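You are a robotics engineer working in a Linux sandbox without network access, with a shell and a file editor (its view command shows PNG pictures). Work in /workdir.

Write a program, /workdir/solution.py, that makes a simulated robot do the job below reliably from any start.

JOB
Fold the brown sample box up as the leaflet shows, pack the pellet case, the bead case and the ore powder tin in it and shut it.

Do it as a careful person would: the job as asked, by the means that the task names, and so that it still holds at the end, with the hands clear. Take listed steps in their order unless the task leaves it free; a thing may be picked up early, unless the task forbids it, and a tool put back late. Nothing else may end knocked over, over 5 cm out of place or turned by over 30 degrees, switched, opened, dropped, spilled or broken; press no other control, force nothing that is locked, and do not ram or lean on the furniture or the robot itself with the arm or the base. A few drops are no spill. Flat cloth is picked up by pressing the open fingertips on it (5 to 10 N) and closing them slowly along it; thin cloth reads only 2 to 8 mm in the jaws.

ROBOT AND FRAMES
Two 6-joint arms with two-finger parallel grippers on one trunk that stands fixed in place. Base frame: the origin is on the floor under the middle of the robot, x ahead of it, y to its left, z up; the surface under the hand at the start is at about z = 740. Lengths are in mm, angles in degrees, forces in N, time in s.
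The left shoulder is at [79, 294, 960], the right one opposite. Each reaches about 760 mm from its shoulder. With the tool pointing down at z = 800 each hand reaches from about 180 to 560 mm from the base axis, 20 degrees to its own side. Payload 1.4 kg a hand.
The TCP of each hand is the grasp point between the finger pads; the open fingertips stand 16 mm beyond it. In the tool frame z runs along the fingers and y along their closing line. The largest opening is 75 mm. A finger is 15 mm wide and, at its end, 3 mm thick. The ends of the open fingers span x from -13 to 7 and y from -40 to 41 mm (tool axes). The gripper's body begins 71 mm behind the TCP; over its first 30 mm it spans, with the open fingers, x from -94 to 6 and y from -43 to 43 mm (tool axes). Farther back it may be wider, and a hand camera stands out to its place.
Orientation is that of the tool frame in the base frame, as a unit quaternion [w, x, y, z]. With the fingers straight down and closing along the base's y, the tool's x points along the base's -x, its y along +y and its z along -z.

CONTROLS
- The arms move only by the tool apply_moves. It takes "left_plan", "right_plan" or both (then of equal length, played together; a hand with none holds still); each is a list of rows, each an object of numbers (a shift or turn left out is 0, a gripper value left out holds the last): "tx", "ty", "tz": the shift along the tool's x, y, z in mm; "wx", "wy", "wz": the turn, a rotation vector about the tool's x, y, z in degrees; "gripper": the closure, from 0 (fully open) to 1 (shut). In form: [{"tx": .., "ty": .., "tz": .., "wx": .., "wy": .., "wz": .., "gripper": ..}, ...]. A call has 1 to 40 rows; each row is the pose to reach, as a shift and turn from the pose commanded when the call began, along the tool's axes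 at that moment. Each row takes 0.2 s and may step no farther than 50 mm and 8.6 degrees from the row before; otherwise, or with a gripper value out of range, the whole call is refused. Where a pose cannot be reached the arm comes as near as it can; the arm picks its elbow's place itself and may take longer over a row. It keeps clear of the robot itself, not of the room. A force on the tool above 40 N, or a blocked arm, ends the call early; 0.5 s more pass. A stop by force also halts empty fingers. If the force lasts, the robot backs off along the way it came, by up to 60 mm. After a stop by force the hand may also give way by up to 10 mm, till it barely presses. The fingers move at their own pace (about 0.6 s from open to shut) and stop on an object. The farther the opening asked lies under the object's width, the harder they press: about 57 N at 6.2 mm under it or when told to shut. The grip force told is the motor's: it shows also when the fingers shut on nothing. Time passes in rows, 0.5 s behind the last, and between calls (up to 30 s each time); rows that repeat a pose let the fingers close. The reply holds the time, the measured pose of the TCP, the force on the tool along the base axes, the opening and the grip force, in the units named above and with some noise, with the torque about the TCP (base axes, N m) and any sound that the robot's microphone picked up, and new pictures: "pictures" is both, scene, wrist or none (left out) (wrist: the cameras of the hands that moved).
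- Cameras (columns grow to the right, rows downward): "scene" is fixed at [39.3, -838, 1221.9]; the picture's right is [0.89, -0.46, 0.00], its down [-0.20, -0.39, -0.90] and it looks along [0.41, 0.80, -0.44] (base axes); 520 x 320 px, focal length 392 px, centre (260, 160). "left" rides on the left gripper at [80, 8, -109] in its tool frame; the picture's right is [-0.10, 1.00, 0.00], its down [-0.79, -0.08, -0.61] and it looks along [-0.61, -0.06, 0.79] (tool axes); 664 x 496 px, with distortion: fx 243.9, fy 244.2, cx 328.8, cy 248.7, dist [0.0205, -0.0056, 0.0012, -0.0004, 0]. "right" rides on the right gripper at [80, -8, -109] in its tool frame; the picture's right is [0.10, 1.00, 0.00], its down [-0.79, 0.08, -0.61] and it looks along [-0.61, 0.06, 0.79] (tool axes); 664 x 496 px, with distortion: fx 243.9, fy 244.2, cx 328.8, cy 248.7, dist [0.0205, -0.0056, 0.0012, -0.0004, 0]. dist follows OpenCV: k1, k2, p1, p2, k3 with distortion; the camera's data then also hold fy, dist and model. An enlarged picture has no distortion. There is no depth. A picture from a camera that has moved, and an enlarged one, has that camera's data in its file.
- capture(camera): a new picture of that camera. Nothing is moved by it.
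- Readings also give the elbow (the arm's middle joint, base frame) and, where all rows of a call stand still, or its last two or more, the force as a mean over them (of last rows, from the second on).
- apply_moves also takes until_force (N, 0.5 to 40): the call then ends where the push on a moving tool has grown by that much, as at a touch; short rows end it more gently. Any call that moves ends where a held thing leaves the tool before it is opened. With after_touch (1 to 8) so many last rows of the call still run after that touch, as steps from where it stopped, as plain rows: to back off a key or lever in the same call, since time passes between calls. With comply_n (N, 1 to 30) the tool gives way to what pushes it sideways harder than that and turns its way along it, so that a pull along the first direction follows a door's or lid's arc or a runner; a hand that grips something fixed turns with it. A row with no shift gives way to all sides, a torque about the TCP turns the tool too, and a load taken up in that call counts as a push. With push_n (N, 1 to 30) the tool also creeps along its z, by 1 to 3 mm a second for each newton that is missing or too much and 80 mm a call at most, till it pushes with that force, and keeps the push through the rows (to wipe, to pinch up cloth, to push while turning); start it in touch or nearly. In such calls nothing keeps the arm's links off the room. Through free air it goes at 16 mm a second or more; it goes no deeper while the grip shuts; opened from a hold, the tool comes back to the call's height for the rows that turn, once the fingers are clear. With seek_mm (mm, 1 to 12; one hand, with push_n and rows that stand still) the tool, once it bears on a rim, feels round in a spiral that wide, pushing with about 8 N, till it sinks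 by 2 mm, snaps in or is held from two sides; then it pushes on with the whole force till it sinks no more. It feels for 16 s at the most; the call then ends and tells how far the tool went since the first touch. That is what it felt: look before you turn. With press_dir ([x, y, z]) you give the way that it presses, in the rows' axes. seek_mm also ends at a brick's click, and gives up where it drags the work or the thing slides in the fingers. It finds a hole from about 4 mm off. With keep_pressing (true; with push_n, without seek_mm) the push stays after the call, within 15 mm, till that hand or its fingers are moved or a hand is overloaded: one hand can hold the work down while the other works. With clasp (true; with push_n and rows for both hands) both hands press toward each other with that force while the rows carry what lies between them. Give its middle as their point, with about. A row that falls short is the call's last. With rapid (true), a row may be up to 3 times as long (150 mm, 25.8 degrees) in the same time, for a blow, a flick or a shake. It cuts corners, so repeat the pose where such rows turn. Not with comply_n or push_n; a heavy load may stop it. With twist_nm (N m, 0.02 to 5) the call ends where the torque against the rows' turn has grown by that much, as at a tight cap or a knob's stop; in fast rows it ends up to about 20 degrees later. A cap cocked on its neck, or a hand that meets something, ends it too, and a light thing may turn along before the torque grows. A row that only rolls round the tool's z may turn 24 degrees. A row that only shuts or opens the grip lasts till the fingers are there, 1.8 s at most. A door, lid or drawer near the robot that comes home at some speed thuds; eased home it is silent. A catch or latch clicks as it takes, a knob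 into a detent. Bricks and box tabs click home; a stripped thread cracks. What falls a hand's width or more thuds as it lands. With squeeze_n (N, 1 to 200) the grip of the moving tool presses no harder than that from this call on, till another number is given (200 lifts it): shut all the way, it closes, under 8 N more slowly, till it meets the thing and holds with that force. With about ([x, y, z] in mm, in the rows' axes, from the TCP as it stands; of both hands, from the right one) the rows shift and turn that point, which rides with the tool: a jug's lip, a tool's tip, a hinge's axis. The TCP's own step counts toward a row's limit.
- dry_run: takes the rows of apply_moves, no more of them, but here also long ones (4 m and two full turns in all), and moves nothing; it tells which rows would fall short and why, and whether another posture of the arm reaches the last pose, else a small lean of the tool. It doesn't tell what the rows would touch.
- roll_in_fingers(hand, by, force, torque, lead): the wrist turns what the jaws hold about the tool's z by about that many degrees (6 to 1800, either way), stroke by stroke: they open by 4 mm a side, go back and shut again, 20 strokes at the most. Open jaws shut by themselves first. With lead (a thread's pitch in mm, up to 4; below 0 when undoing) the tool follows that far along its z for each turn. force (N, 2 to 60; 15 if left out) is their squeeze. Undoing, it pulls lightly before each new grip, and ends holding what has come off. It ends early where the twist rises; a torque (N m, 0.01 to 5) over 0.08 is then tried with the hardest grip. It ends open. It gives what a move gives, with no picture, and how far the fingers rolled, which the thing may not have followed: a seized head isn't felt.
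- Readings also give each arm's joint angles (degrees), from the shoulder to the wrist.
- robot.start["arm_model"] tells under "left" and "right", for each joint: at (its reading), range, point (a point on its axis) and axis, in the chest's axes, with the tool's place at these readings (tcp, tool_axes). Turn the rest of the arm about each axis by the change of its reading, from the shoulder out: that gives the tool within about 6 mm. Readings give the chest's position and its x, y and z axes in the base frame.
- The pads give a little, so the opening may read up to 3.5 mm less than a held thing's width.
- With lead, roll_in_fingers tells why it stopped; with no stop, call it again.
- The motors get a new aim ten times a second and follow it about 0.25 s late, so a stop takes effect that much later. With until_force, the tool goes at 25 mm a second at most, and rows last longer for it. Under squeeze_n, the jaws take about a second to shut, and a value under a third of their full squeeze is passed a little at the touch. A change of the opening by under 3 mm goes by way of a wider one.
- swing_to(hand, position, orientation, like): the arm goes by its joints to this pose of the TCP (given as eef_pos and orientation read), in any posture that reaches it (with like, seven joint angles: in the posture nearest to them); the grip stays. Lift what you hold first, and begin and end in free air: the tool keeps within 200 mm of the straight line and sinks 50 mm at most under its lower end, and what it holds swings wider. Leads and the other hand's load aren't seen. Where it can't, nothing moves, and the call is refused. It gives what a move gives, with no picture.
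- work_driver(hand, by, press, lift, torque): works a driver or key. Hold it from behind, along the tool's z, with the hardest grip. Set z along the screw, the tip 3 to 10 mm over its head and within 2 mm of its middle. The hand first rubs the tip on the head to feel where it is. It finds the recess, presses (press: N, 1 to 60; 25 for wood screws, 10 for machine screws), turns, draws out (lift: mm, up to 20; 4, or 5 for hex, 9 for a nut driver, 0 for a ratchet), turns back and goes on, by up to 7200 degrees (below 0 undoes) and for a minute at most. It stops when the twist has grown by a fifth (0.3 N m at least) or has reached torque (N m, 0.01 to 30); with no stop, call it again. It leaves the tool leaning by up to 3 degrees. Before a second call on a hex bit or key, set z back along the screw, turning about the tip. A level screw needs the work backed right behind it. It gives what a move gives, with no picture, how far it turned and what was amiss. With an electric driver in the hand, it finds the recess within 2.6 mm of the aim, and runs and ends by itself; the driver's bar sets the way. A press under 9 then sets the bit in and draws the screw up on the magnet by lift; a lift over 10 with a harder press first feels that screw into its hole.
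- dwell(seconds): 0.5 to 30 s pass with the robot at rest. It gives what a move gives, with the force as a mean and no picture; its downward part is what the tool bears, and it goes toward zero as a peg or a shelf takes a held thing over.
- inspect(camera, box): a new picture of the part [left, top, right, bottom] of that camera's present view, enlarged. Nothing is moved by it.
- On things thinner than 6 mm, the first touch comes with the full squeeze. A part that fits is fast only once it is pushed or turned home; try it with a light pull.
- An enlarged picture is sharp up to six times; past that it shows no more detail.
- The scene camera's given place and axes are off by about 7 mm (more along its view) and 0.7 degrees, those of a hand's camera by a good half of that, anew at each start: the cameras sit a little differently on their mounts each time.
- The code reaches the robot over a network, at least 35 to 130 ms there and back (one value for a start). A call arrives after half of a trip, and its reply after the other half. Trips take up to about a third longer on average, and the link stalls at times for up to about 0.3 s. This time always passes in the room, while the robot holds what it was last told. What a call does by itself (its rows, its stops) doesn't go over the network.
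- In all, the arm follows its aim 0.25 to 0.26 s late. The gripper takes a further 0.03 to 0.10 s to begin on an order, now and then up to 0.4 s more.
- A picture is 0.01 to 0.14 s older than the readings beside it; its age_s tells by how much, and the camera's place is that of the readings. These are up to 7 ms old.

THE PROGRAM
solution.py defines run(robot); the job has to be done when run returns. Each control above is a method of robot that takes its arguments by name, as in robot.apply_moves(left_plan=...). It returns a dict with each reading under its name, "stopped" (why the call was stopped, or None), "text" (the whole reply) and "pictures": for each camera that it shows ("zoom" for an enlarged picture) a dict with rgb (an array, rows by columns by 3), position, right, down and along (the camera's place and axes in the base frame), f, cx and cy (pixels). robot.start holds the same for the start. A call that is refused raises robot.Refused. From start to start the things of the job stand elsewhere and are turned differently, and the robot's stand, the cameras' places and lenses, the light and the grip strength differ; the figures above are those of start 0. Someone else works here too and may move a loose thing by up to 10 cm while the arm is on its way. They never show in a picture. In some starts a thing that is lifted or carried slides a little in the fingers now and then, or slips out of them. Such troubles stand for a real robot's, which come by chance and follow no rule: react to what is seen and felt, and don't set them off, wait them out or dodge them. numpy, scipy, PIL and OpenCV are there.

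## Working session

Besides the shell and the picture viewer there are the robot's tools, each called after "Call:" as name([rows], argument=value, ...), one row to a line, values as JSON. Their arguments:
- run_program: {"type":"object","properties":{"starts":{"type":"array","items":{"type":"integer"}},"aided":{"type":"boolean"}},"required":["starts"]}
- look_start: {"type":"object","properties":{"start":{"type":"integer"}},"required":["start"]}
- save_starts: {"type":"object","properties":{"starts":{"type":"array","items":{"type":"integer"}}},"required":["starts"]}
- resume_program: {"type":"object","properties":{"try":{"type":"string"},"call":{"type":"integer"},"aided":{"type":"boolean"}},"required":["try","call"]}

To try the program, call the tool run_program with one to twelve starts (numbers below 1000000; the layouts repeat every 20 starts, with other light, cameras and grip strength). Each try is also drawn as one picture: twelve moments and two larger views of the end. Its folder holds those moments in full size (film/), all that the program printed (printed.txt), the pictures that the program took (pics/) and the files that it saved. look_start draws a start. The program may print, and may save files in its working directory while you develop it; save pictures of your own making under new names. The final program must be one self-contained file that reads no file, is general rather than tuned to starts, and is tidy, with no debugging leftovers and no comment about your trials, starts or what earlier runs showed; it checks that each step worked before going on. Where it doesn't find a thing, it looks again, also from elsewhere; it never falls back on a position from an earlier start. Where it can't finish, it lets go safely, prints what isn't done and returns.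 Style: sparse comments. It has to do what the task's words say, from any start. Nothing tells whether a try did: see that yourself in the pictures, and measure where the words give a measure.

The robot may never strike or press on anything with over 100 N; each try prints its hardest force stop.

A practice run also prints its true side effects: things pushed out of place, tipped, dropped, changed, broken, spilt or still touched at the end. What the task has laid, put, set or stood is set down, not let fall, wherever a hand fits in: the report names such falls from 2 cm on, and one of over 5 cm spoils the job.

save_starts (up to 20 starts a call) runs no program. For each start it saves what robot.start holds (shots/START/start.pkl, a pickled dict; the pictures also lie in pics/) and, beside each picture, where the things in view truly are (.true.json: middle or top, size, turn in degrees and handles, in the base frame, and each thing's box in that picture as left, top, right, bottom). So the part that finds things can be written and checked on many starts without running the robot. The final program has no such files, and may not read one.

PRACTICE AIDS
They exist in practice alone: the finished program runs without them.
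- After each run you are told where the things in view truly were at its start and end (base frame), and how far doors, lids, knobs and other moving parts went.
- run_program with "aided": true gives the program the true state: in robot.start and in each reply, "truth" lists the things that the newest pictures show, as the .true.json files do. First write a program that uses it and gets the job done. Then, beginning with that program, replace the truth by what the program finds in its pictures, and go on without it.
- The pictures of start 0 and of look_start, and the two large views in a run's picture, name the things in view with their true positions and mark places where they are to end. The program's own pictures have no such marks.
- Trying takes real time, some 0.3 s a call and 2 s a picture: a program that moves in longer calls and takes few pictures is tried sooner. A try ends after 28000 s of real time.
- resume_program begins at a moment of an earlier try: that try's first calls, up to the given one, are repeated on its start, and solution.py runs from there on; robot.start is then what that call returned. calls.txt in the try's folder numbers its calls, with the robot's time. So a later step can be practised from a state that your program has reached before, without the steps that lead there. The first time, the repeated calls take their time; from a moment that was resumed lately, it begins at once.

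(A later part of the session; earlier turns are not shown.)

```bash
cd /workdir && cat src/c_arm.py src/cb_box.py
```

```text
TABLE = 740.0
OPEN = 75.0
TIP = pose(p=(0, 0, 16))
MOUNT = {"left": pose(turn(np.radians((-28.45, -31.38, 91.78))), (80.0, 7.85, -109.3)),
         "right": pose(turn(np.radians((-30.57, -27.73, 81.11))), (80.2, -7.85, -109.7))}
STIFFNESS = np.radians(vec(80, 80, 80, 10, 10, 10))  # N m per degree
FRICTION = vec(0.28, 0.8, 0.6, 0.5, 0.5, 0.45)  # degrees by which a joint trails its command
ERROR_SPREAD = np.array([
    (1.0, 1.0, 1.0, 2.5, 2.5, 2.5),  # joint zeros
    (2.5, 2.5, 5.0, 0.3, 0.3, 0.3),  # camera mount
    (3.0, 3.0, 3.0, 0.8, 0.8, 0.01),  # arm base
    (0.01, 0.08, 0.2, 0.4, 0.4, 0.01),  # sag per N m
    (0.1, 0.03, 0.03, 0.05, 0.1, 0.1),  # backlash
    (1.0, 1.0, 1.0, 1.0, 1.0, 0.5)])  # gain in percent
ERROR_MEAN = np.zeros((6, 6))
ERROR_MEAN[3] = (0, 0.08, 0.2, 0.4, 0.4, 0)
ERROR_MEAN[4] = (0.1, 0, 0, 0, 0.03, 0.05)

# Balls (x, y, z, radius) that cover one finger and the rest of the hand, in the tool frame.
FINGER_BALLS = np.array([(3, 0, 13, 3), (-3, 0, 13, 3), (2, 1, 4, 4), (-10, 1, 4, 4), (2, 2, -6, 4), (-19, 1, -6, 4),
                         (0, 4, -18, 6), (-15, 4, -18, 5), (-29, 2, -18, 4), (-2, 8, -32, 8), (-22, 7, -32, 7),
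                         (-42, 4, -32, 6), (-5, 13, -49, 11), (-30, 12, -50, 11), (-60, 8, -48, 9), (-88, 8, -56, 9)], float)
HAND_BALLS = np.array([(x, y, -72, 15) for x in (-9, -34, -58, -83) for y in (-27, 0, 27)]
                      + [(-44, 0, z, 31) for z in (-100, -130, -160)] + [(-85, 0, -98, 16)]
                      + [(x, 0, -122, 7) for x in (0, 20, 40, 60)] + [(88, 0, -120, 24), (-44, 0, -195, 65)], float)


def nudge(x):
    return pose(turn(np.radians(x[3:6])), x[:3])


class Way:
    """A waypoint: the fingertips' pose, the opening, and the force (N) and moment (N m) to exert there."""

    def __init__(self, T, width=None, force=(0, 0, 0), moment=(0, 0, 0)):
        self.T, self.width, self.force, self.moment = T, width, vec(*force), vec(*moment)

    def toward(self, other, s):
        return Way(blend(self.T, other.T, s), self.width if other.width is None else other.width,
                   self.force + s * (other.force - self.force), self.moment + s * (other.moment - self.moment))

    def moved(self, shift=(0, 0, 0), width=None, force=(0, 0, 0)):
        return Way(pose(p=shift) @ self.T, self.width if width is None else width, force)

    def balls(self):
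        """Centres and radii of balls that cover the hand."""
        finger = FINGER_BALLS + (0, self.width / 2, 0, 0)
        balls = np.vstack([finger, finger * (1, -1, 1, 1), HAND_BALLS])
        return apply(self.T @ inverse(TIP), balls[:, :3]), balls[:, 3]


class Trouble(Exception):
    """A step has not worked."""


class Arm:
    """One arm: where its fingertips truly are, and what to command so that they get somewhere."""

    def __init__(self, start, hand):
        self.hand = hand
        self.chain = Chain(start, hand)
        self.errors = ERROR_MEAN.copy()
        self.sent = self.wanted = self.chain.at.copy()
        self.heading = np.zeros(6)
        self.read(start)
        self.way = Way(self.tip(), self.width)

    def read(self, reply):
        self.q = read_joints(reply, self.hand)
        self.width = reply[self.hand + "_width"]
        self.grip_force = reply[self.hand + "_grasp_force"]

    def weight_torque(self, q):
        T, points, axes = self.chain.forward(q)
        centres = np.array([points[0], (points[1] + points[2]) / 2, (points[2] + points[3]) / 2,
                            (points[3] + points[4]) / 2, points[5], apply(T, (-44, 0, -90))])
        weights = 0.00981 * vec(0, 1.4, 1.0, 0.45, 0.35, 0.6)
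        beyond = np.triu(np.ones((6, 6))) * weights
        levers = beyond @ centres - beyond.sum(1)[:, None] * points
        return axes[:, 1] * levers[:, 0] - axes[:, 0] * levers[:, 1]

    def bend(self, q, heading, errors):
        middle = vec(20, 40, 80, 50, 90, 0)
        return errors[0] + errors[3] * self.weight_torque(q) - errors[4] * heading + errors[5] * (q - middle) / 100

    def stand(self, errors):
        shoulder = pose(p=self.chain.points[0])
        return shoulder @ nudge(errors[2]) @ inverse(shoulder)

    def tool(self, q, heading, errors):
        return self.stand(errors) @ self.chain.forward(q + self.bend(q, heading, errors))[0]

    def tip(self):
        lag = self.sent - self.q
        load = STIFFNESS * (lag - np.clip(lag, -FRICTION, FRICTION))
        return self.tool(self.q - self.errors[3] * load / 2, self.heading, self.errors) @ TIP

    def mount(self, errors=None):
        return MOUNT[self.hand] @ nudge((self.errors if errors is None else errors)[1])

    def camera(self):
        return self.tip() @ inverse(TIP) @ self.mount()

    def joints_for(self, T, near):
        goal = inverse(self.stand(self.errors)) @ T @ inverse(TIP)
        bend = self.bend(near, np.zeros(6), self.errors)
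        links, miss = self.chain.solve(goal, near + bend, bend)
        return links - self.bend(links - bend, np.zeros(6), self.errors), miss

    def reach(self, T):
        return min((self.joints_for(T, np.r_[self.wanted[:5], roll]) for roll in (-80, 0, 80)), key=lambda result: result[1])

    def command(self, q, way):
        """Joint command that brings the motors to q against friction and the force."""
        self.heading = np.clip(self.heading + (q - self.wanted) / 0.15, -1, 1)
        self.wanted = q
        T, points, axes = self.chain.forward(q)
        torque = np.cross(axes, (T @ TIP)[:3, 3] - points) @ way.force / 1000 + axes @ way.moment
        lead = torque * (1 / STIFFNESS + self.errors[3] / 2)
        lead /= max(1, np.abs(lead).max() / 9.5, abs(lead[1:4].sum()) / 17)  # more would count as a blocked arm
        low, high = self.chain.limits.T
        command = np.clip(q + FRICTION * self.heading + lead, low + 0.5, high - 0.5)
        shift, angle = apart(self.chain.forward(self.sent)[0], self.chain.forward(command)[0])
        return self.sent + (command - self.sent) / max(1, shift / 46, angle / 8)

    def halt(self):
        """After a stop the robot takes the measured pose as its command."""
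        self.sent = self.wanted = self.q
        self.way = Way(self.tip(), self.way.width)


class Body:
    """Both arms, moved by the true poses of their fingertips."""

    def __init__(self, robot):
        self.robot = robot
        self.arms = {hand: Arm(robot.start, hand) for hand in HANDS}

    def play(self, rows, **options):
        """rows: for each hand a list of (joint angles, waypoint)."""
        count = max(map(len, rows.values()))
        rows = {hand: some + some[-1:] * (count - len(some)) for hand, some in rows.items()}
        first = 0
        while first < count:
            plans = {}
            for hand, some in rows.items():
                arm = self.arms[hand]
                origin = inverse(arm.chain.forward(arm.sent)[0])
                plans[hand + "_plan"] = []
                for q, way in some[first:first + 40]:
                    arm.sent, arm.way = arm.command(q, way), way
                    step = origin @ arm.chain.forward(arm.sent)[0]
                    values = *step[:3, 3], *np.degrees(turn_of(step[:3, :3])), np.clip(1 - way.width / OPEN, 0, 1)
                    plans[hand + "_plan"].append(dict(zip(("tx", "ty", "tz", "wx", "wy", "wz", "gripper"), map(float, values))))
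            reply = self.robot.apply_moves(**plans, **options)
            for arm in self.arms.values():
                arm.read(reply)
            if reply["stopped"] or "as far as" in reply["text"]:
                for hand in rows:
                    self.arms[hand].halt()
                if "left the tool" not in (reply["stopped"] or ""):
                    raise Trouble("an arm was held up")
                first += int(re.search(r"\d+", reply["stopped"])[0])
            else:
                first += 40
        return reply

    def move(self, speed=60, hold=0, **options):
        """Straight moves through the waypoints given as left= and right=, in step with each other."""
        paths = {hand: options.pop(hand) for hand in HANDS if hand in options}
        paths = {hand: path if isinstance(path, list) else [path] for hand, path in paths.items()}
        rows = {hand: [(self.arms[hand].wanted, self.arms[hand].way)] for hand in paths}
        for k in range(max(map(len, paths.values()))):
            legs = {hand: (rows[hand][-1][1], path[min(k, len(path) - 1)]) for hand, path in paths.items()}
            count = 1
            for a, b in legs.values():
                shift, angle = apart(a.T, b.T)
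                count = max(count, shift / (0.2 * speed), angle / min(5, 0.1 * speed), np.linalg.norm(a.force - b.force) / 3)
            count = int(np.ceil(count))
            for hand, (a, b) in legs.items():
                for s in np.arange(1, count + 1) / count:
                    way = a.toward(b, s)
                    q, miss = self.arms[hand].joints_for(way.T, rows[hand][-1][0])
                    if miss > 9:
                        raise Trouble(f"the {hand} hand cannot reach {way.T[:3, 3].round()}")
                    rows[hand].append((q, way))
        return self.play({hand: some[1:] + some[-1:] * hold for hand, some in rows.items()}, **options)

    def swing(self, **goals):
        """Moves through free air, joint by joint, easing in and out."""
        rows = {}
        for hand, way in goals.items():
            arm = self.arms[hand]
            q, miss = arm.reach(way.T)
            if miss > 9:
                raise Trouble(f"the {hand} hand cannot reach {way.T[:3, 3].round()}")
            way = Way(way.T, arm.way.width if way.width is None else way.width)
            poses = [arm.chain.forward(arm.wanted + s * (q - arm.wanted))[0] for s in np.linspace(0, 1, 9)]
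            shift, angle = 8 * np.max([apart(a, b) for a, b in zip(poses, poses[1:])], axis=0)
            count = int(max(shift / 21, angle / 4)) + 3
            eased = (1 - np.cos(np.pi * np.arange(1, count + 1) / count)) / 2
            rows[hand] = [(arm.wanted + s * (q - arm.wanted), way) for s in eased]
        return self.play(rows)

    def look(self, hand):
        return View(self.robot.capture(camera=hand)["pictures"][hand], self.arms[hand])


CARD = 2.9
# The box frame: origin under the floor's middle, x away from the robot, y toward the front wall.
# For each panel of the flat blank: its parent, a point of its crease, the way outward from there, its corners.
PANELS = {
    "floor": (None, (0, 0), (1, 0), [(84.4, -89.3), (84.4, 89.3), (-84.4, 89.3), (-84.4, -89.3)]),
    "front": ("floor", (0, 89.3), (0, 1), [(86, 89.3), (86, 142.6), (-86, 142.6), (-86, 89.3)]),
    "top": ("front", (0, 142.6), (0, 1), [(81, 142.6), (81, 148.6), (-81, 148.6), (-81, 142.6)]),
    "inner": ("top", (0, 148.6), (0, 1), [(80.9, 148.6), (78.1, 199.2), (-78.1, 199.2), (-80.9, 148.6)]),
    "back": ("floor", (0, -89.3), (0, -1), [(-86, -89.3), (-86, -142.7), (86, -142.7), (86, -89.3)]),
    "lid": ("back", (0, -142.7), (0, -1), [(-78.6, -142.7), (-78.6, -310), (78.6, -310), (78.6, -142.7)]),
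    "flap": ("lid", (0, -310), (0, -1), [(-74.2, -310), (-62.8, -353.5), (62.8, -353.5), (74.2, -310)])}
SIDES = {"far": 1, "near": -1}
ENDS = {"front": 1, "back": -1}
for side, u in SIDES.items():
    PANELS[side + " side"] = ("floor", (u * 84.4, 0), (u, 0),
                              (vec((84.4, -85.5), (136.5, -85.5), (136.5, 85.5), (84.4, 85.5)) * (u, 1))[::u])
    PANELS[side + " wing"] = ("lid", (u * 78.6, -241), (u, 0),
                              (vec((78.6, -302.8), (124, -284.8), (124, -197.5), (118.1, -185), (109.4, -170),
                                   (97.8, -156), (86, -149), (78.6, -149)) * (u, 1))[::u])
    for end, v in ENDS.items():
        PANELS[f"{side} {end} ear"] = (side + " side", (u * 111, v * 85.5), (0, v),
                                       (vec((134.6, 85.5), (134.6, 125.2), (124.5, 145.2), (87.5, 145.2),
                                            (87.5, 85.5)) * (u, v))[::u * v])


def flat_crease(name):
    """A crease's frame in the flat blank: x outward over the panel, y along the crease, z up."""
    _, point, outward, _ = PANELS[name]
    return pose(np.column_stack([(*outward, 0), np.cross(Z, (*outward, 0)), Z]), (*point, CARD / 2))


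CREASES = {name: flat_crease(name) for name in PANELS}
HINGES = list(PANELS)[1:]


def folded(angles):
    """For each panel, what takes its points from the flat blank to where the folds put them."""
    frames = {"floor": np.eye(4)}
    for name in HINGES:
        frames[name] = frames[PANELS[name][0]] @ hinge(CREASES[name][:3, 3], -CREASES[name][:3, 1], angles.get(name, 0))
    return frames


def borne_by(name, apart_from=()):
    """A panel and those that hang on it."""
    children = [child for child in HINGES if PANELS[child][0] == name and child not in apart_from]
    return [name] + [panel for child in children for panel in borne_by(child, apart_from)]
```

```bash
cd /workdir && cat src/e_job.py
```

```text
def aim(yaw=0.0, lean=0.0, toward=None):
    """Fingers down with the hand's body toward yaw, then leaning so that they point toward that or another heading."""
    heading = about(Z, yaw if toward is None else toward) @ X
    return about(np.cross(-Z, heading), lean) @ about(Z, yaw) @ np.diag([-1.0, 1.0, -1.0])


def over_table(x, y, height, yaw=0.0, lean=0.0, width=OPEN):
    return Way(pose(aim(yaw, lean), (x, y, TABLE + height)), width)


PARKED = {"left": over_table(340, 190, 170, -30), "right": over_table(350, -420, 225)}
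# Where the hands go for a first look round: x, y, height, yaw and lean, left and right.
LOOKOUTS = [((340, 70, 200, -15, 0), (330, -220, 200, 10, 0)), ((410, 90, 150, -85, 0), (380, -330, 150, 80, 0)),
            ((440, 140, 190, -20, 12), (370, -200, 130, -60, 0)), ((330, 30, 100, -45, 0), (390, -290, 180, 0, 20))]


class Bench:
    """What the robot knows of the table and the things on it."""

    def __init__(self, robot):
        self.body = Body(robot)
        self.arms = self.body.arms
        self.calibration = Calibration(self.arms)
        self.angles = dict.fromkeys(HINGES, 0.0)
        self.box = self.table = self.leaflet = None
        self.cases = {}
        self.locked = self.carrying = False

    def at(self, point, R, width=None, force=(0, 0, 0)):
        """A waypoint given in the box frame."""
        return Way(self.box @ pose(R, point), width, self.box[:3, :3] @ force)

    def go(self, hand, ways, **options):
        return self.body.move(**{hand: ways}, **options)

    def rise(self, *hands, height=80):
        ways = {hand: self.arms[hand].way for hand in hands}
        paths = {hand: [way.moved(), way.moved((TABLE + height - way.T[2, 3]) * Z)]
                 for hand, way in ways.items() if way.T[2, 3] < TABLE + height - 3}
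        if paths:
            self.body.move(speed=110, **paths)

    def survey(self, stations):
        """Calibrates the arms on the flat blank, and finds it."""
        views = []
        for left, right in stations:
            self.body.swing(left=left, right=right)
            views += [self.body.look(hand) for hand in HANDS]
        blank = self.calibration.take(views)
        if blank is None:
            raise Trouble("the pictures do not agree on where the blank lies")
        self.box = blank
        return views

    def look_round(self):
        views = self.survey([[over_table(*lookout) for lookout in pair] for pair in LOOKOUTS])
        bare = bare_table(views)
        self.leaflet = find_leaflet(views, bare)
        if self.leaflet is None:
            raise Trouble("the leaflet was not found")
        self.table = hull(bare)
        for name in CASES:
            self.locate(name, views)

    def look_closely(self):
        at = self.at
        self.rise(*HANDS)
        self.survey([(at((-20, 130, 80), aim(-110), OPEN), at((0, -220, 90), aim(85), OPEN)),
                     (at((10, 150, 90), aim(10, 15)), at((-20, -230, 70), aim(-10))),
                     (at((0, 190, 70), aim(0, 35, -70)), at((50, -90, 80), aim(90, 15, 20))),
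                     (at((-10, 160, 100), aim(-50)), at((-60, -90, 80), aim(90, 15, 160))),
                     (at((20, 60, 70), aim(-85, 35)), at((0, -130, 80), aim(80, 35)))])

    def locate(self, name, views):
        """Finds a case in these pictures, or else in new ones from other places."""
        score, place = max((find_case(name, view) for view in views), key=lambda result: result[0])
        for lookout in ((380, 120, 170, -10), (440, 170, 190, -90), (450, 190, 170, 0, 15), (330, -20, 170, -50), (400, 90, 190, 50)):
            if score > 0.62:
                break
            self.travel(over_table(*lookout, width=0))
            score, place = find_case(name, self.body.look("left"))
        if score <= 0.62:
            raise Trouble(f"the {name} was not found")
        self.cases[name] = place

    def short_of_leaflet(self, way):
        return way.moved(min(0, self.leaflet[0] - 110 + (way.T[2, 3] - TABLE) / 3 - way.T[0, 3]) * X)

    def travel(self, way):
        """Takes the left hand to a waypoint above the things, keeping in front of the leaflet on the way."""
        self.rise("left", height=90)
        now = self.arms["left"].way
        if apart(now.T, self.short_of_leaflet(now).T)[0] > 5:
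            self.go("left", self.short_of_leaflet(now), speed=120)
        self.body.swing(left=self.short_of_leaflet(way))
        if apart(way.T, self.short_of_leaflet(way).T)[0] > 5:
            self.go("left", way, speed=120)

    def vantage(self, hand, other=False):
        if hand == "left":
            return self.at((-10, 80, 150), aim(-75, 12), 0) if other else self.at((-10, 60, 150), aim(-30, 12), 0)
        return self.at((10, -200, 200), aim(10), 0) if other else self.at((-10, -160, 180), aim(85), 0)

    def observe(self, hand, *hinges):
        """Measures the box's place and those hinges; if that fails, all that may have moved, and from elsewhere."""
        loose = [name for name in (borne_by("back") if self.locked else HINGES) if self.angles[name] or name in hinges]
        for attempt in range(3):
            if attempt:
                self.rise(hand, height=110)
                self.body.swing(**{hand: self.vantage(hand, attempt > 1)})
            sighting = Sighting(self.body.look(hand))
            for unknown in (hinges, loose):
                box, angles, share, doubt = sighting.measure(self.box, self.angles, unknown)
                if share > 0.78 and doubt < 4:
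                    self.box, self.angles = box, angles
                    return
        raise Trouble("the box does not look as it should")

    def slide(self, goal):
        """Drags the box to the goal with the fingertips of both hands pressed on it."""
        spots = {"left": (25 if self.angles["front"] > 5 else 150, aim(-60, 20)), "right": (-215, aim(80))}
        hover, paths = {}, {}
        for hand, (v, R) in spots.items():
            u = np.clip(300 - apply(self.box, v * Y)[0], -10, 60)  # clear of the robot's platform
            first, last = (pose(R, apply(T, (u, v, CARD))) for T in (self.box, goal))
            drag = 3.4 * unit(last[:3, 3] - first[:3, 3]) - 8 * Z
            hover[hand] = Way(first).moved(85 * Z, 0)
            paths[hand] = [Way(first), Way(first, force=-8 * Z), Way(first, force=drag), Way(last, force=drag), Way(last, force=-8 * Z)]
        self.rise(*HANDS)
        self.body.swing(**hover)
        self.body.move(**paths)
        self.rise(*HANDS)
        self.box = goal
        self.body.swing(left=PARKED["left"], right=self.vantage("right"))
        self.observe("right")

    def settle(self, nearest, farthest, y):
        """Brings the box square to the robot, with its middle at y and within that range of x; tells if it was moved."""
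        nearest = min(nearest, farthest - 14)
        goal = vec((nearest + farthest) / 2, y, 0)
        for slides in range(5):
            if (np.abs(table_place(self.box) - goal) < (goal[0] - nearest, 14, 4)).all():
                return slides > 0
            self.slide(on_table(goal))
        raise Trouble("the box does not slide into place")

    def let_go(self):
        """Sets down what is carried, takes the force off, opens the fingers a little and raises the hands."""
        def set_down():
            way = self.arms["left"].way
            self.go("left", way.moved((TABLE + 5 - way.T[2, 3]) * Z), speed=40)

        def loosen():
            self.body.move(hold=3, **{hand: Way(arm.tip(), min(OPEN, arm.width + 25)) for hand, arm in self.arms.items()})
        for action in [set_down] * self.carrying + [loosen, lambda: self.rise(*HANDS, height=130)]:
            for _ in range(3):
                with suppress(Trouble):
                    action()
                    break
        self.carrying = False
```

```bash
cd /workdir && cat src/f_fold.py
```

```text
def cos(degrees):
    return np.cos(np.radians(degrees))


def sin(degrees):
    return np.sin(np.radians(degrees))


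BLANK_Y, BOX_Y = -135.0, -96.0  # where both hands reach the box, before and after its front is up
EAR_REST = {"back": 76, "front": 64}


class Jaws:
    """Waypoints for a hand that closes across a crease, given by the place of its inner fingertip."""

    def __init__(self, job, hand, name, along=0.0, lean=0.0):
        self.frame = job.box @ flat_crease(name) @ pose(p=(0, along, -CARD / 2))
        outward = self.frame[:3, 3] - job.arms[hand].chain.points[0]
        yaw = 90 * np.sign((job.box[:3, 1] if "wing" in name else outward) @ self.frame[:3, 1])
        self.R = aim(yaw, lean)

    def at(self, inside, height, tilt, span, width=None, press=0.0, share=1.0, pull=0.0):
        """share: 1 if the inner finger alone bears the press, 0 if both bear it alike."""
        lean = about(Y, -tilt)
        half = lean @ X * span / 2
        T = self.frame @ pose(lean @ self.R, vec(-inside, 0, height) + half)
        force = self.frame[:3, :3] @ (pull, 0, -press)
        return Way(T, width, force, np.cross(force, self.frame[:3, :3] @ half * share / 1000))


class Folder(Bench):
    def place(self, step):
        """The range of x, and the y, where the box has to lie for a step."""
        nearest, farthest, room, y = {
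            "far side": (345, 412, 158, BLANK_Y), "near side": (362, 425, 130, BLANK_Y), "ears": (355, 412, 152, BLANK_Y),
            "flap": (350, 425, 130, BOX_Y), "far wing": (345, 425, 148, BOX_Y), "near wing": (378, 430, 105, BOX_Y),
            "inner": (350, 415, 148, BOX_Y), "back": (375, 415, 105, BOX_Y)}[step]
        return max(nearest, min(385, np.percentile(GRID[self.table][:, 0], 1) + 75)), min(farthest, self.leaflet[0] - room), y

    def straddle(self, name, inside, tilt):
        """Sets the open right hand down across a crease, its inner finger just touching the card."""
        jaws = Jaws(self, "right", name)
        self.go("right", [jaws.at(inside, self.edge(name)[1] + 18, tilt, 74, 74), jaws.at(inside, 13, tilt, 74)])
        self.go("right", jaws.at(inside, CARD, tilt, 74, press=1), speed=14)
        return jaws

    def edge(self, name):
        """How far a panel's free edge lies outside its crease, and how high."""
        length = (np.subtract(PANELS[name][3], PANELS[name][1]) @ PANELS[name][2]).max()
        return length * cos(self.angles[name]), length * sin(self.angles[name])

    def prise(self, name):
        """Bends a panel up: its edge sticks to the outer pad while the hand tilts and the inner finger skids toward it."""
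        out, up = self.edge(name)
        length, bite = np.hypot(out, up), min(up + 1, 42)
        inside = min(69 - out, 20)
        level = -3 if up < 8 else -1
        jaws = self.straddle(name, inside, level)

        def stage(tilt, span, press):
            spot = np.linspace(-30, length - bite, 200)  # the inner fingertip's way along the card, from the crease
            before, beyond = np.maximum(-spot, 0), np.maximum(spot, 0)
            lead = np.degrees(np.arcsin(np.minimum((before * sin(tilt) + bite) / (length - beyond), 1)))
            k = np.abs(before * cos(tilt) + (length - beyond) * cos(lead) - span).argmin()
            turned = tilt + lead[k]
            return jaws.at(before[k] - beyond[k] * cos(turned), CARD + beyond[k] * sin(turned), tilt, span, span, press, pull=-press / 6)
        pinch = [jaws.at(inside, CARD, level, inside + out, 0, press, pull=pull) for press, pull in [(4, 0)] * 3 + [(15, -3)]]
        self.go("right", pinch, squeeze_n=5)
        span = self.arms["right"].width
        ways = [stage(tilt, span + share * (min(out, span) - span), press)
                for tilt, share, press in ((2, 0.0, 17), (12, 0.1, 17), (22, 0.3, 17), (32, 0.6, 15), (42, 0.8, 11))]
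        for way in ways:
            way.width = 0
        self.go("right", ways, speed=40, squeeze_n=12)
        if bite < 19:
            return self.go("right", [jaws.at(10, CARD + 2, 42, 74, 74), jaws.at(10, CARD + 4, 42, 74), jaws.at(inside, 70, 0, 74)], speed=80)
        span = self.arms["right"].width
        bite = max(bite, min(np.sqrt(max(0, length ** 2 - (span + 4) ** 2)), 42))
        ways = [stage(42, span, 6) for span in np.linspace(span, 0, max(2, int(span / 4.5) + 1))[1:]]
        self.go("right", ways[0])
        bent = stage(47, 0, 6)
        bent.moment -= 0.2 * jaws.frame[:3, 1]
        self.go("right", ways + [bent], speed=80, squeeze_n=200)
        self.go("right", [stage(20, 0, 4), stage(-10, 0, 3)], speed=70)
        self.go("right", [Way(stage(-10, 0, 0).T, 40)] * 2 + [jaws.at(inside, 70, 0, 74, 74)], speed=80)

    def curl(self, name, angle):
        """Folds an upright panel over toward the inner finger, which holds the box down."""
        inside, tilt = min(68 - self.edge(name)[0], 52), 28
        jaws = self.straddle(name, inside, 2)
        least = (inside * sin(angle) + CARD / 2) / sin(angle - tilt)
        ways = [jaws.at(inside, CARD, min(tilt, 5 * k), span, span, press=19) for k, span in enumerate(np.linspace(74, least, 13))]
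        self.go("right", ways, squeeze_n=50, hold=1)
        self.go("right", ways[-3::-2] + [jaws.at(inside, CARD, 0, 74), jaws.at(inside - 10, 70, 0, 74)], speed=80)

    def stand_up(self, name, least, place):
        """Works a side, wing or flap until it rests at that angle or more."""
        for _ in range(9):
            self.rise("right", height=68)
            jaws = Jaws(self, "right", name)
            above = jaws.at(140, 88, 0, 0, 74)
            self.body.swing(right=above.moved(above.T[:3, 0] * (45 if "side" in name else 0)))
            self.observe("right", name)
            if self.angles[name] >= least:
                return
            if self.settle(*place):
                continue
            if self.angles[name] < 55:
                self.prise(name)
            else:
                self.curl(name, 172)
        raise Trouble(f"the {name} does not stay up")

    def raise_sides(self):
        self.travel(PARKED["left"])
        self.stand_up("far side", 58, self.place("far side"))
        self.stand_up("near side", 58, self.place("near side"))

    def hold_side(self, hand, side, v, slant=6):
        """Clamps a side between the pads and presses it on the table, the hand leaning back from the box's middle."""
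        u = SIDES[side]
        R = about(Y, slant * u) @ aim(-90 * np.sign(v), 45)
        loose, held = 85 + 50 * cos(self.angles[side + " side"]), 84.5 + 24 * sin(slant)
        self.body.swing(**{hand: self.at((u * loose, v, 75), R, 52)})
        self.go(hand, self.at((u * loose, v, 24), R), speed=80)
        self.go(hand, [self.at((u * (loose + held) / 2, v, 24), R, 0), self.at((u * held, v, 24), R)], hold=1, squeeze_n=200)
        self.check_grip(hand, f"{side} side")
        self.go(hand, self.at((u * held, v, 24), R, force=-12 * Z))
        self.angles[side + " side"] = 90.0 - slant

    def check_grip(self, hand, what, least=1.0, most=5.0):
        if not least < self.arms[hand].width < most:
            self.go(hand, self.arms[hand].way, hold=2)
        if not least < self.arms[hand].width < most:
            raise Trouble(f"the {hand} hand does not hold the {what}")

    def release_side(self, hand, side):
        way = self.arms[hand].way
        self.go(hand, [way.moved(), way.moved(self.box[:3, :3] @ (SIDES[side] * 14, 0, 5), 52)], hold=1)
        self.rise(hand)

    def fold_ear(self, hand, side, end, angle):
        name, u, v = f"{side} {end} ear", SIDES[side], ENDS[end]
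        R = aim(-90 * v, 42)

        def behind(turned, gap=5.0, up=0.0, push=0.0):
            T = folded({**self.angles, name: turned})[name]
            return self.at(apply(T, (u * 112, v * 130, CARD / 2 - gap)) + up * Z, R, 0, push * T[:3, 2])
        self.observe(hand, name)
        for _ in range(3):
            first = self.angles[name]
            self.go(hand, [behind(first, 18, 55), behind(first, 18)], speed=100)
            self.go(hand, [behind(turned, push=turned / 110) for turned in np.linspace(first, angle, 11)], speed=55)
            self.go(hand, [behind(angle - 35), behind(angle - 70, 12), behind(angle - 70, 12, 50)], speed=80)
            self.observe(hand, name)
            if self.angles[name] >= EAR_REST[end]:
                return
        raise Trouble(f"the {name} does not stay in")

    def fold_ears(self):
        self.settle(*self.place("ears"))
        for end, holder, pusher, v, angle in (("back", "left", "right", 55, 168), ("front", "right", "left", -30, 145)):
            self.rise(*HANDS)
            self.body.swing(**{pusher: self.at((0, ENDS[end] * 150, 85), aim(-90 * ENDS[end], 42), 0)})
            for side in ("near", "far"):
                if self.angles[f"{side} {end} ear"] < EAR_REST[end] - 3:
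                    self.hold_side(holder, side, v)
                    self.fold_ear(pusher, side, end, angle)
                    self.release_side(holder, side)
                    self.observe(pusher, side + " side")

    def raise_front(self):
        """The right hand tips the box so that the left can grip the inner wall, crease it and pull the front wall up by it."""
        jaws = Jaws(self, "left", "front", along=-12, lean=16)
        held, lift = self.arms["right"].way, max(0, 1 - self.angles["front"] / 18) * Z

        def pushing(front, top, span, push):
            inner = front + top
            out, up = 53.3 * cos(front) + 40 * cos(inner) + 2 * sin(inner), 53.3 * sin(front) + 40 * sin(inner) - 2 * cos(inner)
            return jaws.at(-out, up + CARD / 2, min(inner - 90, 0), -span, span, -push * cos(inner), pull=-push * sin(inner))
        self.rise("left", height=95)
        self.body.swing(left=jaws.at(-140, 70, -45, -50, 50))
        self.body.move(left=jaws.at(-140, 13, -45, -50), right=held.moved(30 * lift), speed=80)
        self.body.move(left=jaws.at(-95, 13, -45, -50), right=held.moved(52 * lift))
        self.body.move(left=jaws.at(-86, 33, -45, -50, press=-1, pull=-1), right=held.moved(25 * lift))
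        upright = self.box @ hinge((84.4, 0, CARD / 2), Y, -6) @ inverse(self.box) @ held.T
        self.go("right", [held.moved(), Way(upright, force=held.force)])
        closing = [jaws.at(-93 * cos(front), 93 * sin(front), -45, -span, span, press=-1, pull=-1)
                   for front, span in ((26, 40), (31, 30), (36, 20), (41, 10), (44, 0))]
        self.angles["front"] = 15.0
        self.go("left", closing, hold=2, squeeze_n=200)
        self.check_grip("left", "inner wall")
        self.go("left", [pushing(front, 8, 0, 1.7) for front in (50, 63, 76, 88)])
        self.go("left", [pushing(90, top, min(30, top), 3.5) for top in (12, 24, 36, 48, 60, 70)])
        self.go("left", [pushing(88, 55, 30, 1), pushing(65, 42, 30, 0), pushing(42, 25, 30, 0)])
        self.rise("left", height=115)
        self.angles.update({"front": 45.0, "top": 23.0, "inner": 1.0, "far side": 89.0})

    def roll_over(self):
        """One finger rolls the inner wall over the ears; the other holds the near side upright, then backs the front wall."""
        def at(front, rolled, u, lean, tilt, swivel, span, push, hold=0.0):
            top = min(rolled, 90)
            tip = apply(folded({"front": front, "top": top, "inner": rolled - top})["inner"], (u, 188, -1)) - 5 * cos(swivel) * Y
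            R = about(Z, -swivel) @ about(Y, -tilt)
            force = push * vec(0, -sin(front + rolled), cos(front + rolled))
            way = self.at(tip - R @ X * span / 2, R @ aim(-90, lean), span, force + hold * X)
            way.moment = self.box[:3, :3] @ np.cross(R @ X * span / 2000, force)
            return way
        front, rolled = self.angles["front"], self.angles["top"] + self.angles["inner"]
        first = at(front, rolled, -42, 45, 18, 0, 74, 0)
        raising = [((front + 90) / 2, rolled + 13, -42, 36, 23, 0, 74, 1.5), (90, max(52, rolled + 10), -42, 26, 23, 0, 74, 2.5),
                   (90, max(64, rolled), -42, 22, 24, 0, 74, 3)]
        rolling = [(90, 72, -28, 18, 26, 0, 64, 3.2, 3), (90, 88, -28, 12, 16, 0, 60, 3.5, 2.5), (90, 108, -28, 6, 4, 0, 60, 4.5, 2.5),
                   (90, 122, -30, 4, 0, 8, 74, 4.5), (90, 126, -30, 2, 0, 45, 74, 4.5), (90, 130, -30, 0, 0, 80, 60, 4.5),
                   (90, 140, -30, 0, 0, 80, 36, 4), (90, 160, -30, 0, 0, 80, 23, 0)]
        outside = first.moved(32 * self.box[:3, 1])
        self.body.swing(left=outside.moved(45 * Z))
        self.go("left", [outside, first] + [at(*stage) for stage in raising], speed=80)
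        for front, least, *rest in rolling:
            self.go("left", at(front, max(least, rolled), *rest), speed=70)
        pinch = at(90, 172, -30, 0, 0, 80, 14, 0).moved(4 * Z, 0)
        self.go("left", pinch, hold=4, squeeze_n=200)
        self.go("left", pinch.moved(force=-16 * Z), hold=2, squeeze_n=8)
        self.go("left", [pinch, pinch.moved(width=20), pinch.moved(width=40)], hold=1)
        self.rise("left", height=100)
        self.angles.update(front=89.5, top=80.0, inner=99.5)
        self.angles.update({name: 89.0 for name in HINGES if "side" in name or "front ear" in name})

    def fold_front(self):
        self.travel(self.vantage("left"))
        self.observe("left", "far side")
        flat = self.angles["front"] + self.angles["top"] < 30
        self.settle(*self.place("ears" if flat else "inner"))
        self.hold_side("right", "far", -30, slant=6 * flat)
        if flat:
            self.observe("left")
            self.raise_front()
            held, shift = self.arms["right"].way, (BOX_Y - self.box[1, 3]) * Y
            self.go("right", [held.moved(), held.moved(shift), held.moved(shift, force=held.force)])
            self.box = pose(p=shift) @ self.box
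        self.body.swing(left=self.vantage("left"))
        self.observe("left", "front", "top")
        self.roll_over()
        self.release_side("right", "far")
        self.body.swing(left=self.vantage("left"))
        self.observe("left", "front", "near side")
        self.locked = min(self.angles["front"], self.angles["near side"]) > 82
        if not self.locked:
            raise Trouble("the inner wall has not locked over the ears")

    def raise_lid_rim(self):
        self.body.swing(left=PARKED["left"])
        for name in ("flap", "far wing", "near wing"):
            self.stand_up(name, 80, self.place(name))

    def raise_back(self):
        """Lifts the lid by its flap until the back wall stands against the sides."""
        self.settle(*self.place("back"))
        self.hold_side("left", "near", 35, slant=-1)
        self.observe("right")
        jaws, flap = Jaws(self, "right", "flap", along=-10, lean=26), self.angles["flap"]

        def holding(back, width=None, out=0.0):
            bent = min(flap, 142 - back)
            frames = folded({"back": back * 0.87, "lid": back * 0.13, "flap": bent})
            _, v, z = apply(frames["flap"], (0, -336 - out, CARD / 2))
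            return jaws.at(v + 310, z, back + bent - 90, 0, width, pull=-back / 100)
        self.body.swing(right=holding(0, 36, 55))
        self.go("right", [holding(0), holding(0, 0)], hold=2, squeeze_n=200)
        self.check_grip("right", "flap")
        self.go("right", [holding(back) for back in range(9, 100, 10)], speed=90)
        self.go("right", [holding(back) for back in (80, 70, 55)] + [holding(55, 50)] * 2 + [holding(50, 50, 50)], speed=90)
        self.body.swing(right=PARKED["right"])
        self.release_side("left", "near")
        self.body.swing(left=self.vantage("left"))
        self.observe("left", "back")
        if self.angles["back"] < 17:
            raise Trouble("the back wall has not come up")

    def shut_lid(self):
        """The right hand pushes the lid over; the left holds the front wall, then backs it, then tucks the flap in."""
        jaws = Jaws(self, "left", "front", along=-30)

        def behind(turned, gap=4.0, push=0.0):
            T = folded({"back": min(turned, 90), "lid": max(turned - 90, 0)})["lid"]
            R = aim(-20, np.interp(turned, (40, 90, 180), (62, 52, 42)), 70)
            return self.at(apply(T, (20, np.interp(turned, (20, 60, 180), (-298, -285, -280)), -gap)), R, 0, push * T[:3, 2])

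        def tucking(lid, flap):
            _, v, z = apply(folded({"back": 90, "lid": lid, "flap": flap})["flap"], (0, -337, -1))
            return jaws.at(89.3 - v, z, -50, 0, 0, pull=-1.6)
        self.body.swing(left=jaws.at(23, 90, 0, 40, 40))
        self.go("left", [jaws.at(23, 39, 0, 40), jaws.at(3, 39, 0, 0, 0)], hold=2, squeeze_n=200)
        self.check_grip("left", "front wall", 5, 13)
        self.go("left", jaws.at(3, 39, 0, 0, press=6))
        first = self.angles["back"]
        start = behind(first, 25).moved(-45 * self.box[:3, 1])
        self.body.swing(right=start.moved(100 * Z))
        self.go("right", [start, behind(first, 25)])
        self.go("right", [behind(turned, 6, 0.8) for turned in np.linspace(first, 108, 9)], speed=90)
        self.go("left", [jaws.at(3, 39, 0, 0), jaws.at(-2, 42, -5, -18, 18), jaws.at(-2, 44, -20, -28, 28),
                         jaws.at(-2, 46, -45, -28, pull=-0.7)])
        self.go("right", [behind(turned, push=1.2) for turned in (120, 132, 145)])
        self.go("left", [jaws.at(-12, 50, -45, -28), jaws.at(-12, 82, -50, 0, 0)])
        self.go("right", behind(160, push=1.2))
        self.go("left", tucking(71, 110))
        self.body.move(left=tucking(78, 108), right=behind(170, push=1.5), speed=30)
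        self.go("left", jaws.at(-30, 80, -50, 0))
        self.go("right", [behind(180, 2, 2), behind(180, 2, 5)])
        self.go("right", [behind(180, 2), behind(172, 2), behind(150, 2)], speed=40)
        self.angles.update(back=90.0, lid=91.0)
        self.body.swing(left=self.vantage("left"), right=PARKED["right"])
        self.observe("left", "lid")
        if self.angles["lid"] < 86:
            raise Trouble("the lid is not shut")
```

```bash
cd /workdir && cat src/g_pack.py src/de_table.py
```

```text
SLOTS = {"bead case": (0, -36, 0), "ore powder tin": (36, 31, 0), "pellet case": (-36, 31, 0)}
PLATFORM = vec(-200, -470, 760), vec(190, 470, 880)  # the robot's own, with the margin that it keeps


def outside_block(points, low, high):
    return np.linalg.norm(np.maximum(np.maximum(low - points, points - high), 0), axis=1)


class Packer(Folder):
    def gaps(self, points, but):
        """How far the points are from anything but the table and one case."""
        behind = points - self.leaflet
        gaps = [outside_block(points, *PLATFORM),
                np.maximum(behind @ vec(-cos(LEAFLET_LEAN), 0, sin(LEAFLET_LEAN)), np.abs(behind[:, 1]) - LEAFLET_WIDTH / 2) - 5,
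                outside_block(points, vec(0, GRID[self.table][:, 1].max() + 30, 0), vec(2000, 2000, TABLE + 50))]
        for name, place in self.cases.items():
            if name != but:
                aside = np.linalg.norm(points[:, :2] - place[:2], axis=1) - (32 if CASES[name][2] else 26)
                gaps.append(np.maximum(aside, points[:, 2] - TABLE - CASE_HEIGHT - CARD))
        for bounds, T in zip(BOUNDS, folded(self.angles).values()):
            local = apply(inverse(self.box @ T), points)
            beyond = np.maximum((local[:, :2] @ bounds[:, :2].T + bounds[:, 2]).max(1), 0)
            gaps.append(np.hypot(beyond, local[:, 2] - CARD / 2) + 8 * (T[2, 2] > 0.99))
        return np.min(gaps, axis=0)

    def bearing(self, place):
        """A place's distance and heading from the left arm's base."""
        away = place[:2] - self.arms["left"].chain.points[0][:2]
        return np.linalg.norm(away), np.degrees(np.arctan2(away[1], away[0]))

    def over_case(self, place, height, yaw, lean, width):
        x, y = place[:2] + max(0, lean - 18) / 6 * vec(cos(yaw), sin(yaw))
        return over_table(x, y, height + CARD * self.in_box(place, 85), yaw, lean, width)

    def in_box(self, place, within):
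        return np.abs(apply(inverse(self.box), (place[0], place[1], TABLE)) + 4 * Y).max() < within

    def hand_yaw(self, name, place, lean, width, lying=False):
        """The best yaw for the left hand at a case's place, or None."""
        arm, outward = self.arms["left"], self.bearing(place)[1]

        def merit(yaw):
            skew = abs((yaw - place[2] + 45) % 90 - 45) if lying and CASES[name][2] else 0
            centres, radii = self.over_case(place, 6, yaw, lean, width).balls()
            gap = (self.gaps(centres, name) - radii).min()
            return min(gap, 14) - skew / 2 - abs(yaw - outward) / 25 if gap > 0 and skew < 8 + (lean - 18) else -np.inf
        for value, yaw in sorted(((merit(yaw), yaw) for yaw in outward + np.arange(-104, 105, 4)), reverse=True):
            ways = (self.over_case(place, height, yaw, lean, width) for height in (6, 90))
            if value > -np.inf and all(arm.joints_for(way.T, np.r_[-outward, 50, 70, 60, 90, yaw - outward])[1] < 3 for way in ways):
                return yaw
        return None

    def plan_carry(self, name, spots):
        """The first of the spots to which the case can be taken: the spot, the hand's lean and its yaws here and there."""
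        for lean in (18, 30):
            here = self.hand_yaw(name, self.cases[name], lean, OPEN, lying=True)
            for spot in spots if here is not None else ():
                there = self.hand_yaw(name, spot, lean, 64)
                if there is not None:
                    return spot, lean, here, there
        return None

    def on_case(self, place):
        distance, heading = self.bearing(place)
        return over_table(*place[:2], CASE_HEIGHT, heading, np.interp(distance, (450, 620, 710), (20, 40, 58)), 0)

    def draw_near(self, name):
        """Slides a case to a free place within easy reach, with the fingertips pressed on its lid."""
        here = vec(*self.cases[name][:2], TABLE)
        spots = [spot for spot in self.free_spots(name, 570, 60) if np.linalg.norm(spot - here) > 30][:60]
        if not spots:
            raise Trouble(f"there is no room for the {name}")
        spot = max(spots, key=lambda spot: min(34, self.gaps(np.linspace(here, spot, 7)[1:] + 9 * Z, name).min()))
        first, last, pull = self.on_case(here), self.on_case(spot), 2 * unit(spot - here) - 5 * Z
        self.go("left", [first.moved(10 * Z), first.moved(force=-5 * Z), first.moved(force=pull), last.moved(force=pull),
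                         last.moved(force=-3 * Z), last.moved(10 * Z), last.moved(72 * Z)])
        self.locate(name, [self.body.look("left")])

    def bring(self, name, spots):
        """Takes a case to one of the spots; if the jaws don't get round it where it lies, it is drawn nearer first."""
        for _ in range(6):
            plan, expected = self.plan_carry(name, spots), self.cases[name]
            hover = self.over_case(expected, 90, plan[2], plan[1], OPEN) if plan else self.on_case(expected).moved(72 * Z)
            self.travel(hover)
            self.locate(name, [self.body.look("left")])
            if apart(self.arms["left"].way.T, hover.T)[0] < 6 and np.linalg.norm((self.cases[name] - expected)[:2]) < 10:
                if plan:
                    return self.carry(name, *plan)
                self.draw_near(name)
        raise Trouble(f"the hand does not get at the {name}")

    def carry(self, name, spot, lean, here, there):
        place = self.cases[name]
        self.go("left", [self.over_case(place, height, here, lean, OPEN) for height in (35, 6)])
        self.go("left", self.arms["left"].way.moved(width=0), hold=3, squeeze_n=30)
        self.check_grip("left", name, 42, 71)
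        ends = [self.over_case(end, 0, yaw, lean, 0) for end, yaw in ((place, here), (spot, there))]
        corners = [way.T[:2, 3] for way in (ends[0], *map(self.short_of_leaflet, ends), ends[1])]
        covered = np.r_[0, np.cumsum(np.linalg.norm(np.diff(corners, axis=0), axis=1) + 1e-3)]
        route = []
        for share in np.linspace(0, 1, int(max(covered[-1] / 36, abs(there - here) / 10)) + 2):
            x, y = (np.interp(share * covered[-1], covered, values) for values in np.transpose(corners))
            route.append(over_table(x, y, 76 if self.in_box((x, y), 185) else 34, here + share * (there - here), lean, 0))
        self.carrying = True
        self.go("left", route, speed=95)
        self.carrying = self.arms["left"].width > 42
        self.check_grip("left", name, 42, 71)
        down = self.over_case(spot, 5, there, lean, 0)
        self.go("left", [down.moved(12 * Z), down.moved(5 * Z), down.moved(force=-2 * Z)], hold=1)
        self.carrying = False
        opened = down.moved(2 * Z, min(OPEN, self.arms["left"].width + 14))
        self.go("left", [opened, opened, opened.moved(90 * Z)])
        self.locate(name, [self.body.look("left")])

    def free_spots(self, name, farthest, room):
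        """Places on the table with that much room, within that reach of the left arm, the nearest to the case first."""
        spots = GRID[::3, ::3][ndimage.distance_transform_edt(self.table)[::3, ::3] * CELL > 38]
        away = np.linalg.norm((spots - self.arms["left"].chain.points[0])[:, :2], axis=1)
        free = (away > 230) & (away < farthest) & (self.gaps(spots + 9 * Z, name) > room)
        cost = np.linalg.norm(spots[:, :2] - self.cases[name][:2], axis=1) + 3 * np.maximum(away - 520, 0)
        return [spots[k] for k in cost.argsort() if free[k]]

    def clear_room(self):
        """Moves aside the cases that lie where the blank is to be folded, and draws the blank there."""
        nearest, farthest, y = self.place("far side")
        goal = on_table(((nearest + farthest) / 2, y, 0))

        def in_the_way(place, margin=0):
            def gap(box):
                return -cv2.pointPolygonTest(np.float32(OUTLINE), apply(inverse(box), (place[0], place[1], TABLE))[:2], True)
            u, v = place[:2] - goal[:2, 3]
            swept = min(gap(blend(self.box, goal, share)) for share in (0.25, 0.5, 0.75))
            return swept < 30 + margin or gap(goal) < 52 + margin or (abs(u - 20) < 75 + margin and v < 292 + margin)
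        for name in 2 * list(CASES):
            if in_the_way(self.cases[name]):
                self.bring(name, [spot for spot in self.free_spots(name, 620, 46) if spot[1] > y and not in_the_way(spot, 8)][:30])
        self.travel(PARKED["left"])
        self.settle(nearest, farthest, y)

    def pack(self):
        for name in 3 * list(SLOTS):
            if not self.in_box(self.cases[name], 47):
                self.bring(name, [apply(self.box, SLOTS[name])])
                self.travel(self.vantage("left"))
                self.observe("left")
        view = self.body.look("left")
        for name in CASES:
            self.locate(name, [view])
            if not self.in_box(self.cases[name], 47):
                raise Trouble(f"the {name} does not lie in the box")


def run(robot):
    job = Packer(robot)
    steps = {"finding the things": job.look_round, "making room": job.clear_room, "measuring the blank": job.look_closely,
             "raising the sides": job.raise_sides, "folding the ears in": job.fold_ears, "locking the front wall": job.fold_front,
             "raising the wings and flap": job.raise_lid_rim, "raising the back wall": job.raise_back,
             "packing the cases": job.pack, "shutting the lid": job.shut_lid}
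    for done, (title, step) in enumerate(steps.items()):
        for _ in range(6):
            try:
                step()
                break
            except (Trouble, robot.Refused) as trouble:
                print(f"While {title}: {trouble}.")
                job.let_go()
        else:
            print("Not done:", ", ".join(list(steps)[done:]))
            return
    print("The box is folded, packed and shut.")


CASE_HEIGHT = 18.0
LEAFLET_WIDTH = 420.0
LEAFLET_LEAN = 25.0


def is_red(rgb):
    return rgb[..., 0] > 1.9 * rgb[..., 1:].max(-1) + 3


def is_blue(rgb):
    return (rgb[..., 2] > 1.6 * rgb[..., 0] + 3) & (rgb[..., 2] > 1.2 * rgb[..., 1])


def is_pale(rgb):
    return (rgb.max(-1) < 1.25 * rgb.min(-1)) & (rgb[..., 1] > 35) & ~is_table(rgb)


# For each case: the colour of its lid, half its width, and whether it is square.
CASES = {"pellet case": (is_red, 25.5, False), "bead case": (is_blue, 24.5, True), "ore powder tin": (is_pale, 25.5, False)}


def case_rim(name, places, margin):
    """For each place (x, y, yaw), points that far outside the case and the normals there, as complex numbers."""
    _, half, square = CASES[name]
    rim = np.exp(1j * np.radians(np.arange(5, 360, 10)))
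    normals = 1j ** np.round(np.angle(rim) / (np.pi / 2)) if square else rim
    rim = normals * (half + margin + 1j * half * np.angle(rim / normals))
    turns = np.exp(1j * np.radians(places[:, 2:]))
    return places[:, :1] + 1j * places[:, 1:2] + turns * rim, turns * normals


def find_case(name, view):
    """A score up to 1, and the place (x, y, yaw) where the picture best shows the case."""
    own, ground = np.float32(CASES[name][0](view.soft)), np.float32(is_table(view.soft) | is_card(view.soft))
    other = np.float32(is_red(view.soft) | is_blue(view.soft)) * (1 - own)

    def share(image, places, margin, outline=True):
        flat, normals = case_rim(name, places, margin)
        low = outline & (((complex(*view.pose[:2, 3]) - flat) / normals).real > 0)
        return view.sample(image, np.stack([flat.real, flat.imag, TABLE + np.where(low, 2, CASE_HEIGHT)], -1)).mean(1)

    def score(places, slack):
        lid = np.minimum(1, 1.5 * share(own, places, -4, False)) - share(other, places, -4, False)
        return lid * share(ground, places, slack) - share(own, places, slack) / 2 - share(ground, places, -14, False)
    places = GRID[ndimage.uniform_filter(view.sample(own, GRID + CASE_HEIGHT * Z), 11) > 0.12] * (1, 1, 0)
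    places = places[np.linalg.norm(places[:, :2] - view.pose[:2, 3], axis=1) < 2 * (view.pose[2, 3] - TABLE)]
    if not len(places):
        return 0.0, None
    place = places[score(places, 9).argmax()]
    for step, yaws in ((2.0, np.arange(-45, 45, 6)), (0.6, np.arange(-6, 7, 1.5))):
        shifts = step * np.arange(-5, 6)
        places = place + np.stack(np.meshgrid(shifts, shifts, yaws if CASES[name][2] else 0), -1).reshape(-1, 3)
        place = places[sum(share(own, places, -margin, False) - share(own, places, margin) for margin in (1, 2, 4)).argmax()]
    return float(score(place[None], 5)[0]), place


def bare_table(views):
    """The cells of GRID where some picture shows the work table's top."""
    labels = ndimage.label(ndimage.binary_opening(np.any([is_table(from_above(view)) for view in views], axis=0), iterations=2))[0]
    return (np.bincount(labels.ravel())[labels] > 600) & (labels > 0)


def hull(cells):
    corners = cv2.convexHull(np.argwhere(cells.T).astype(np.int32))
    return cv2.fillConvexPoly(np.zeros(cells.shape, np.uint8), corners, 1) > 0


def find_leaflet(views, table):
    """The middle of the leaflet's foot, or None: a pale border of its width behind bare table."""
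    pale = np.any([is_pale(from_above(view)) for view in views], axis=0) & ~table
    border = np.roll(table, 2, axis=0) & np.roll(pale, -1, axis=0) & np.roll(pale, -4, axis=0)
    score = ndimage.uniform_filter(border - 1.0 * (np.roll(table, -2, axis=0) | np.roll(pale, 2, axis=0)),
                                   (3, int(LEAFLET_WIDTH / CELL)), mode="constant") * (np.abs(GRID[..., 1]) < 450)
    cell = np.unravel_index(score.argmax(), score.shape)
    return GRID[cell] - CELL / 2 * X if score[cell] > 0.25 else None
```

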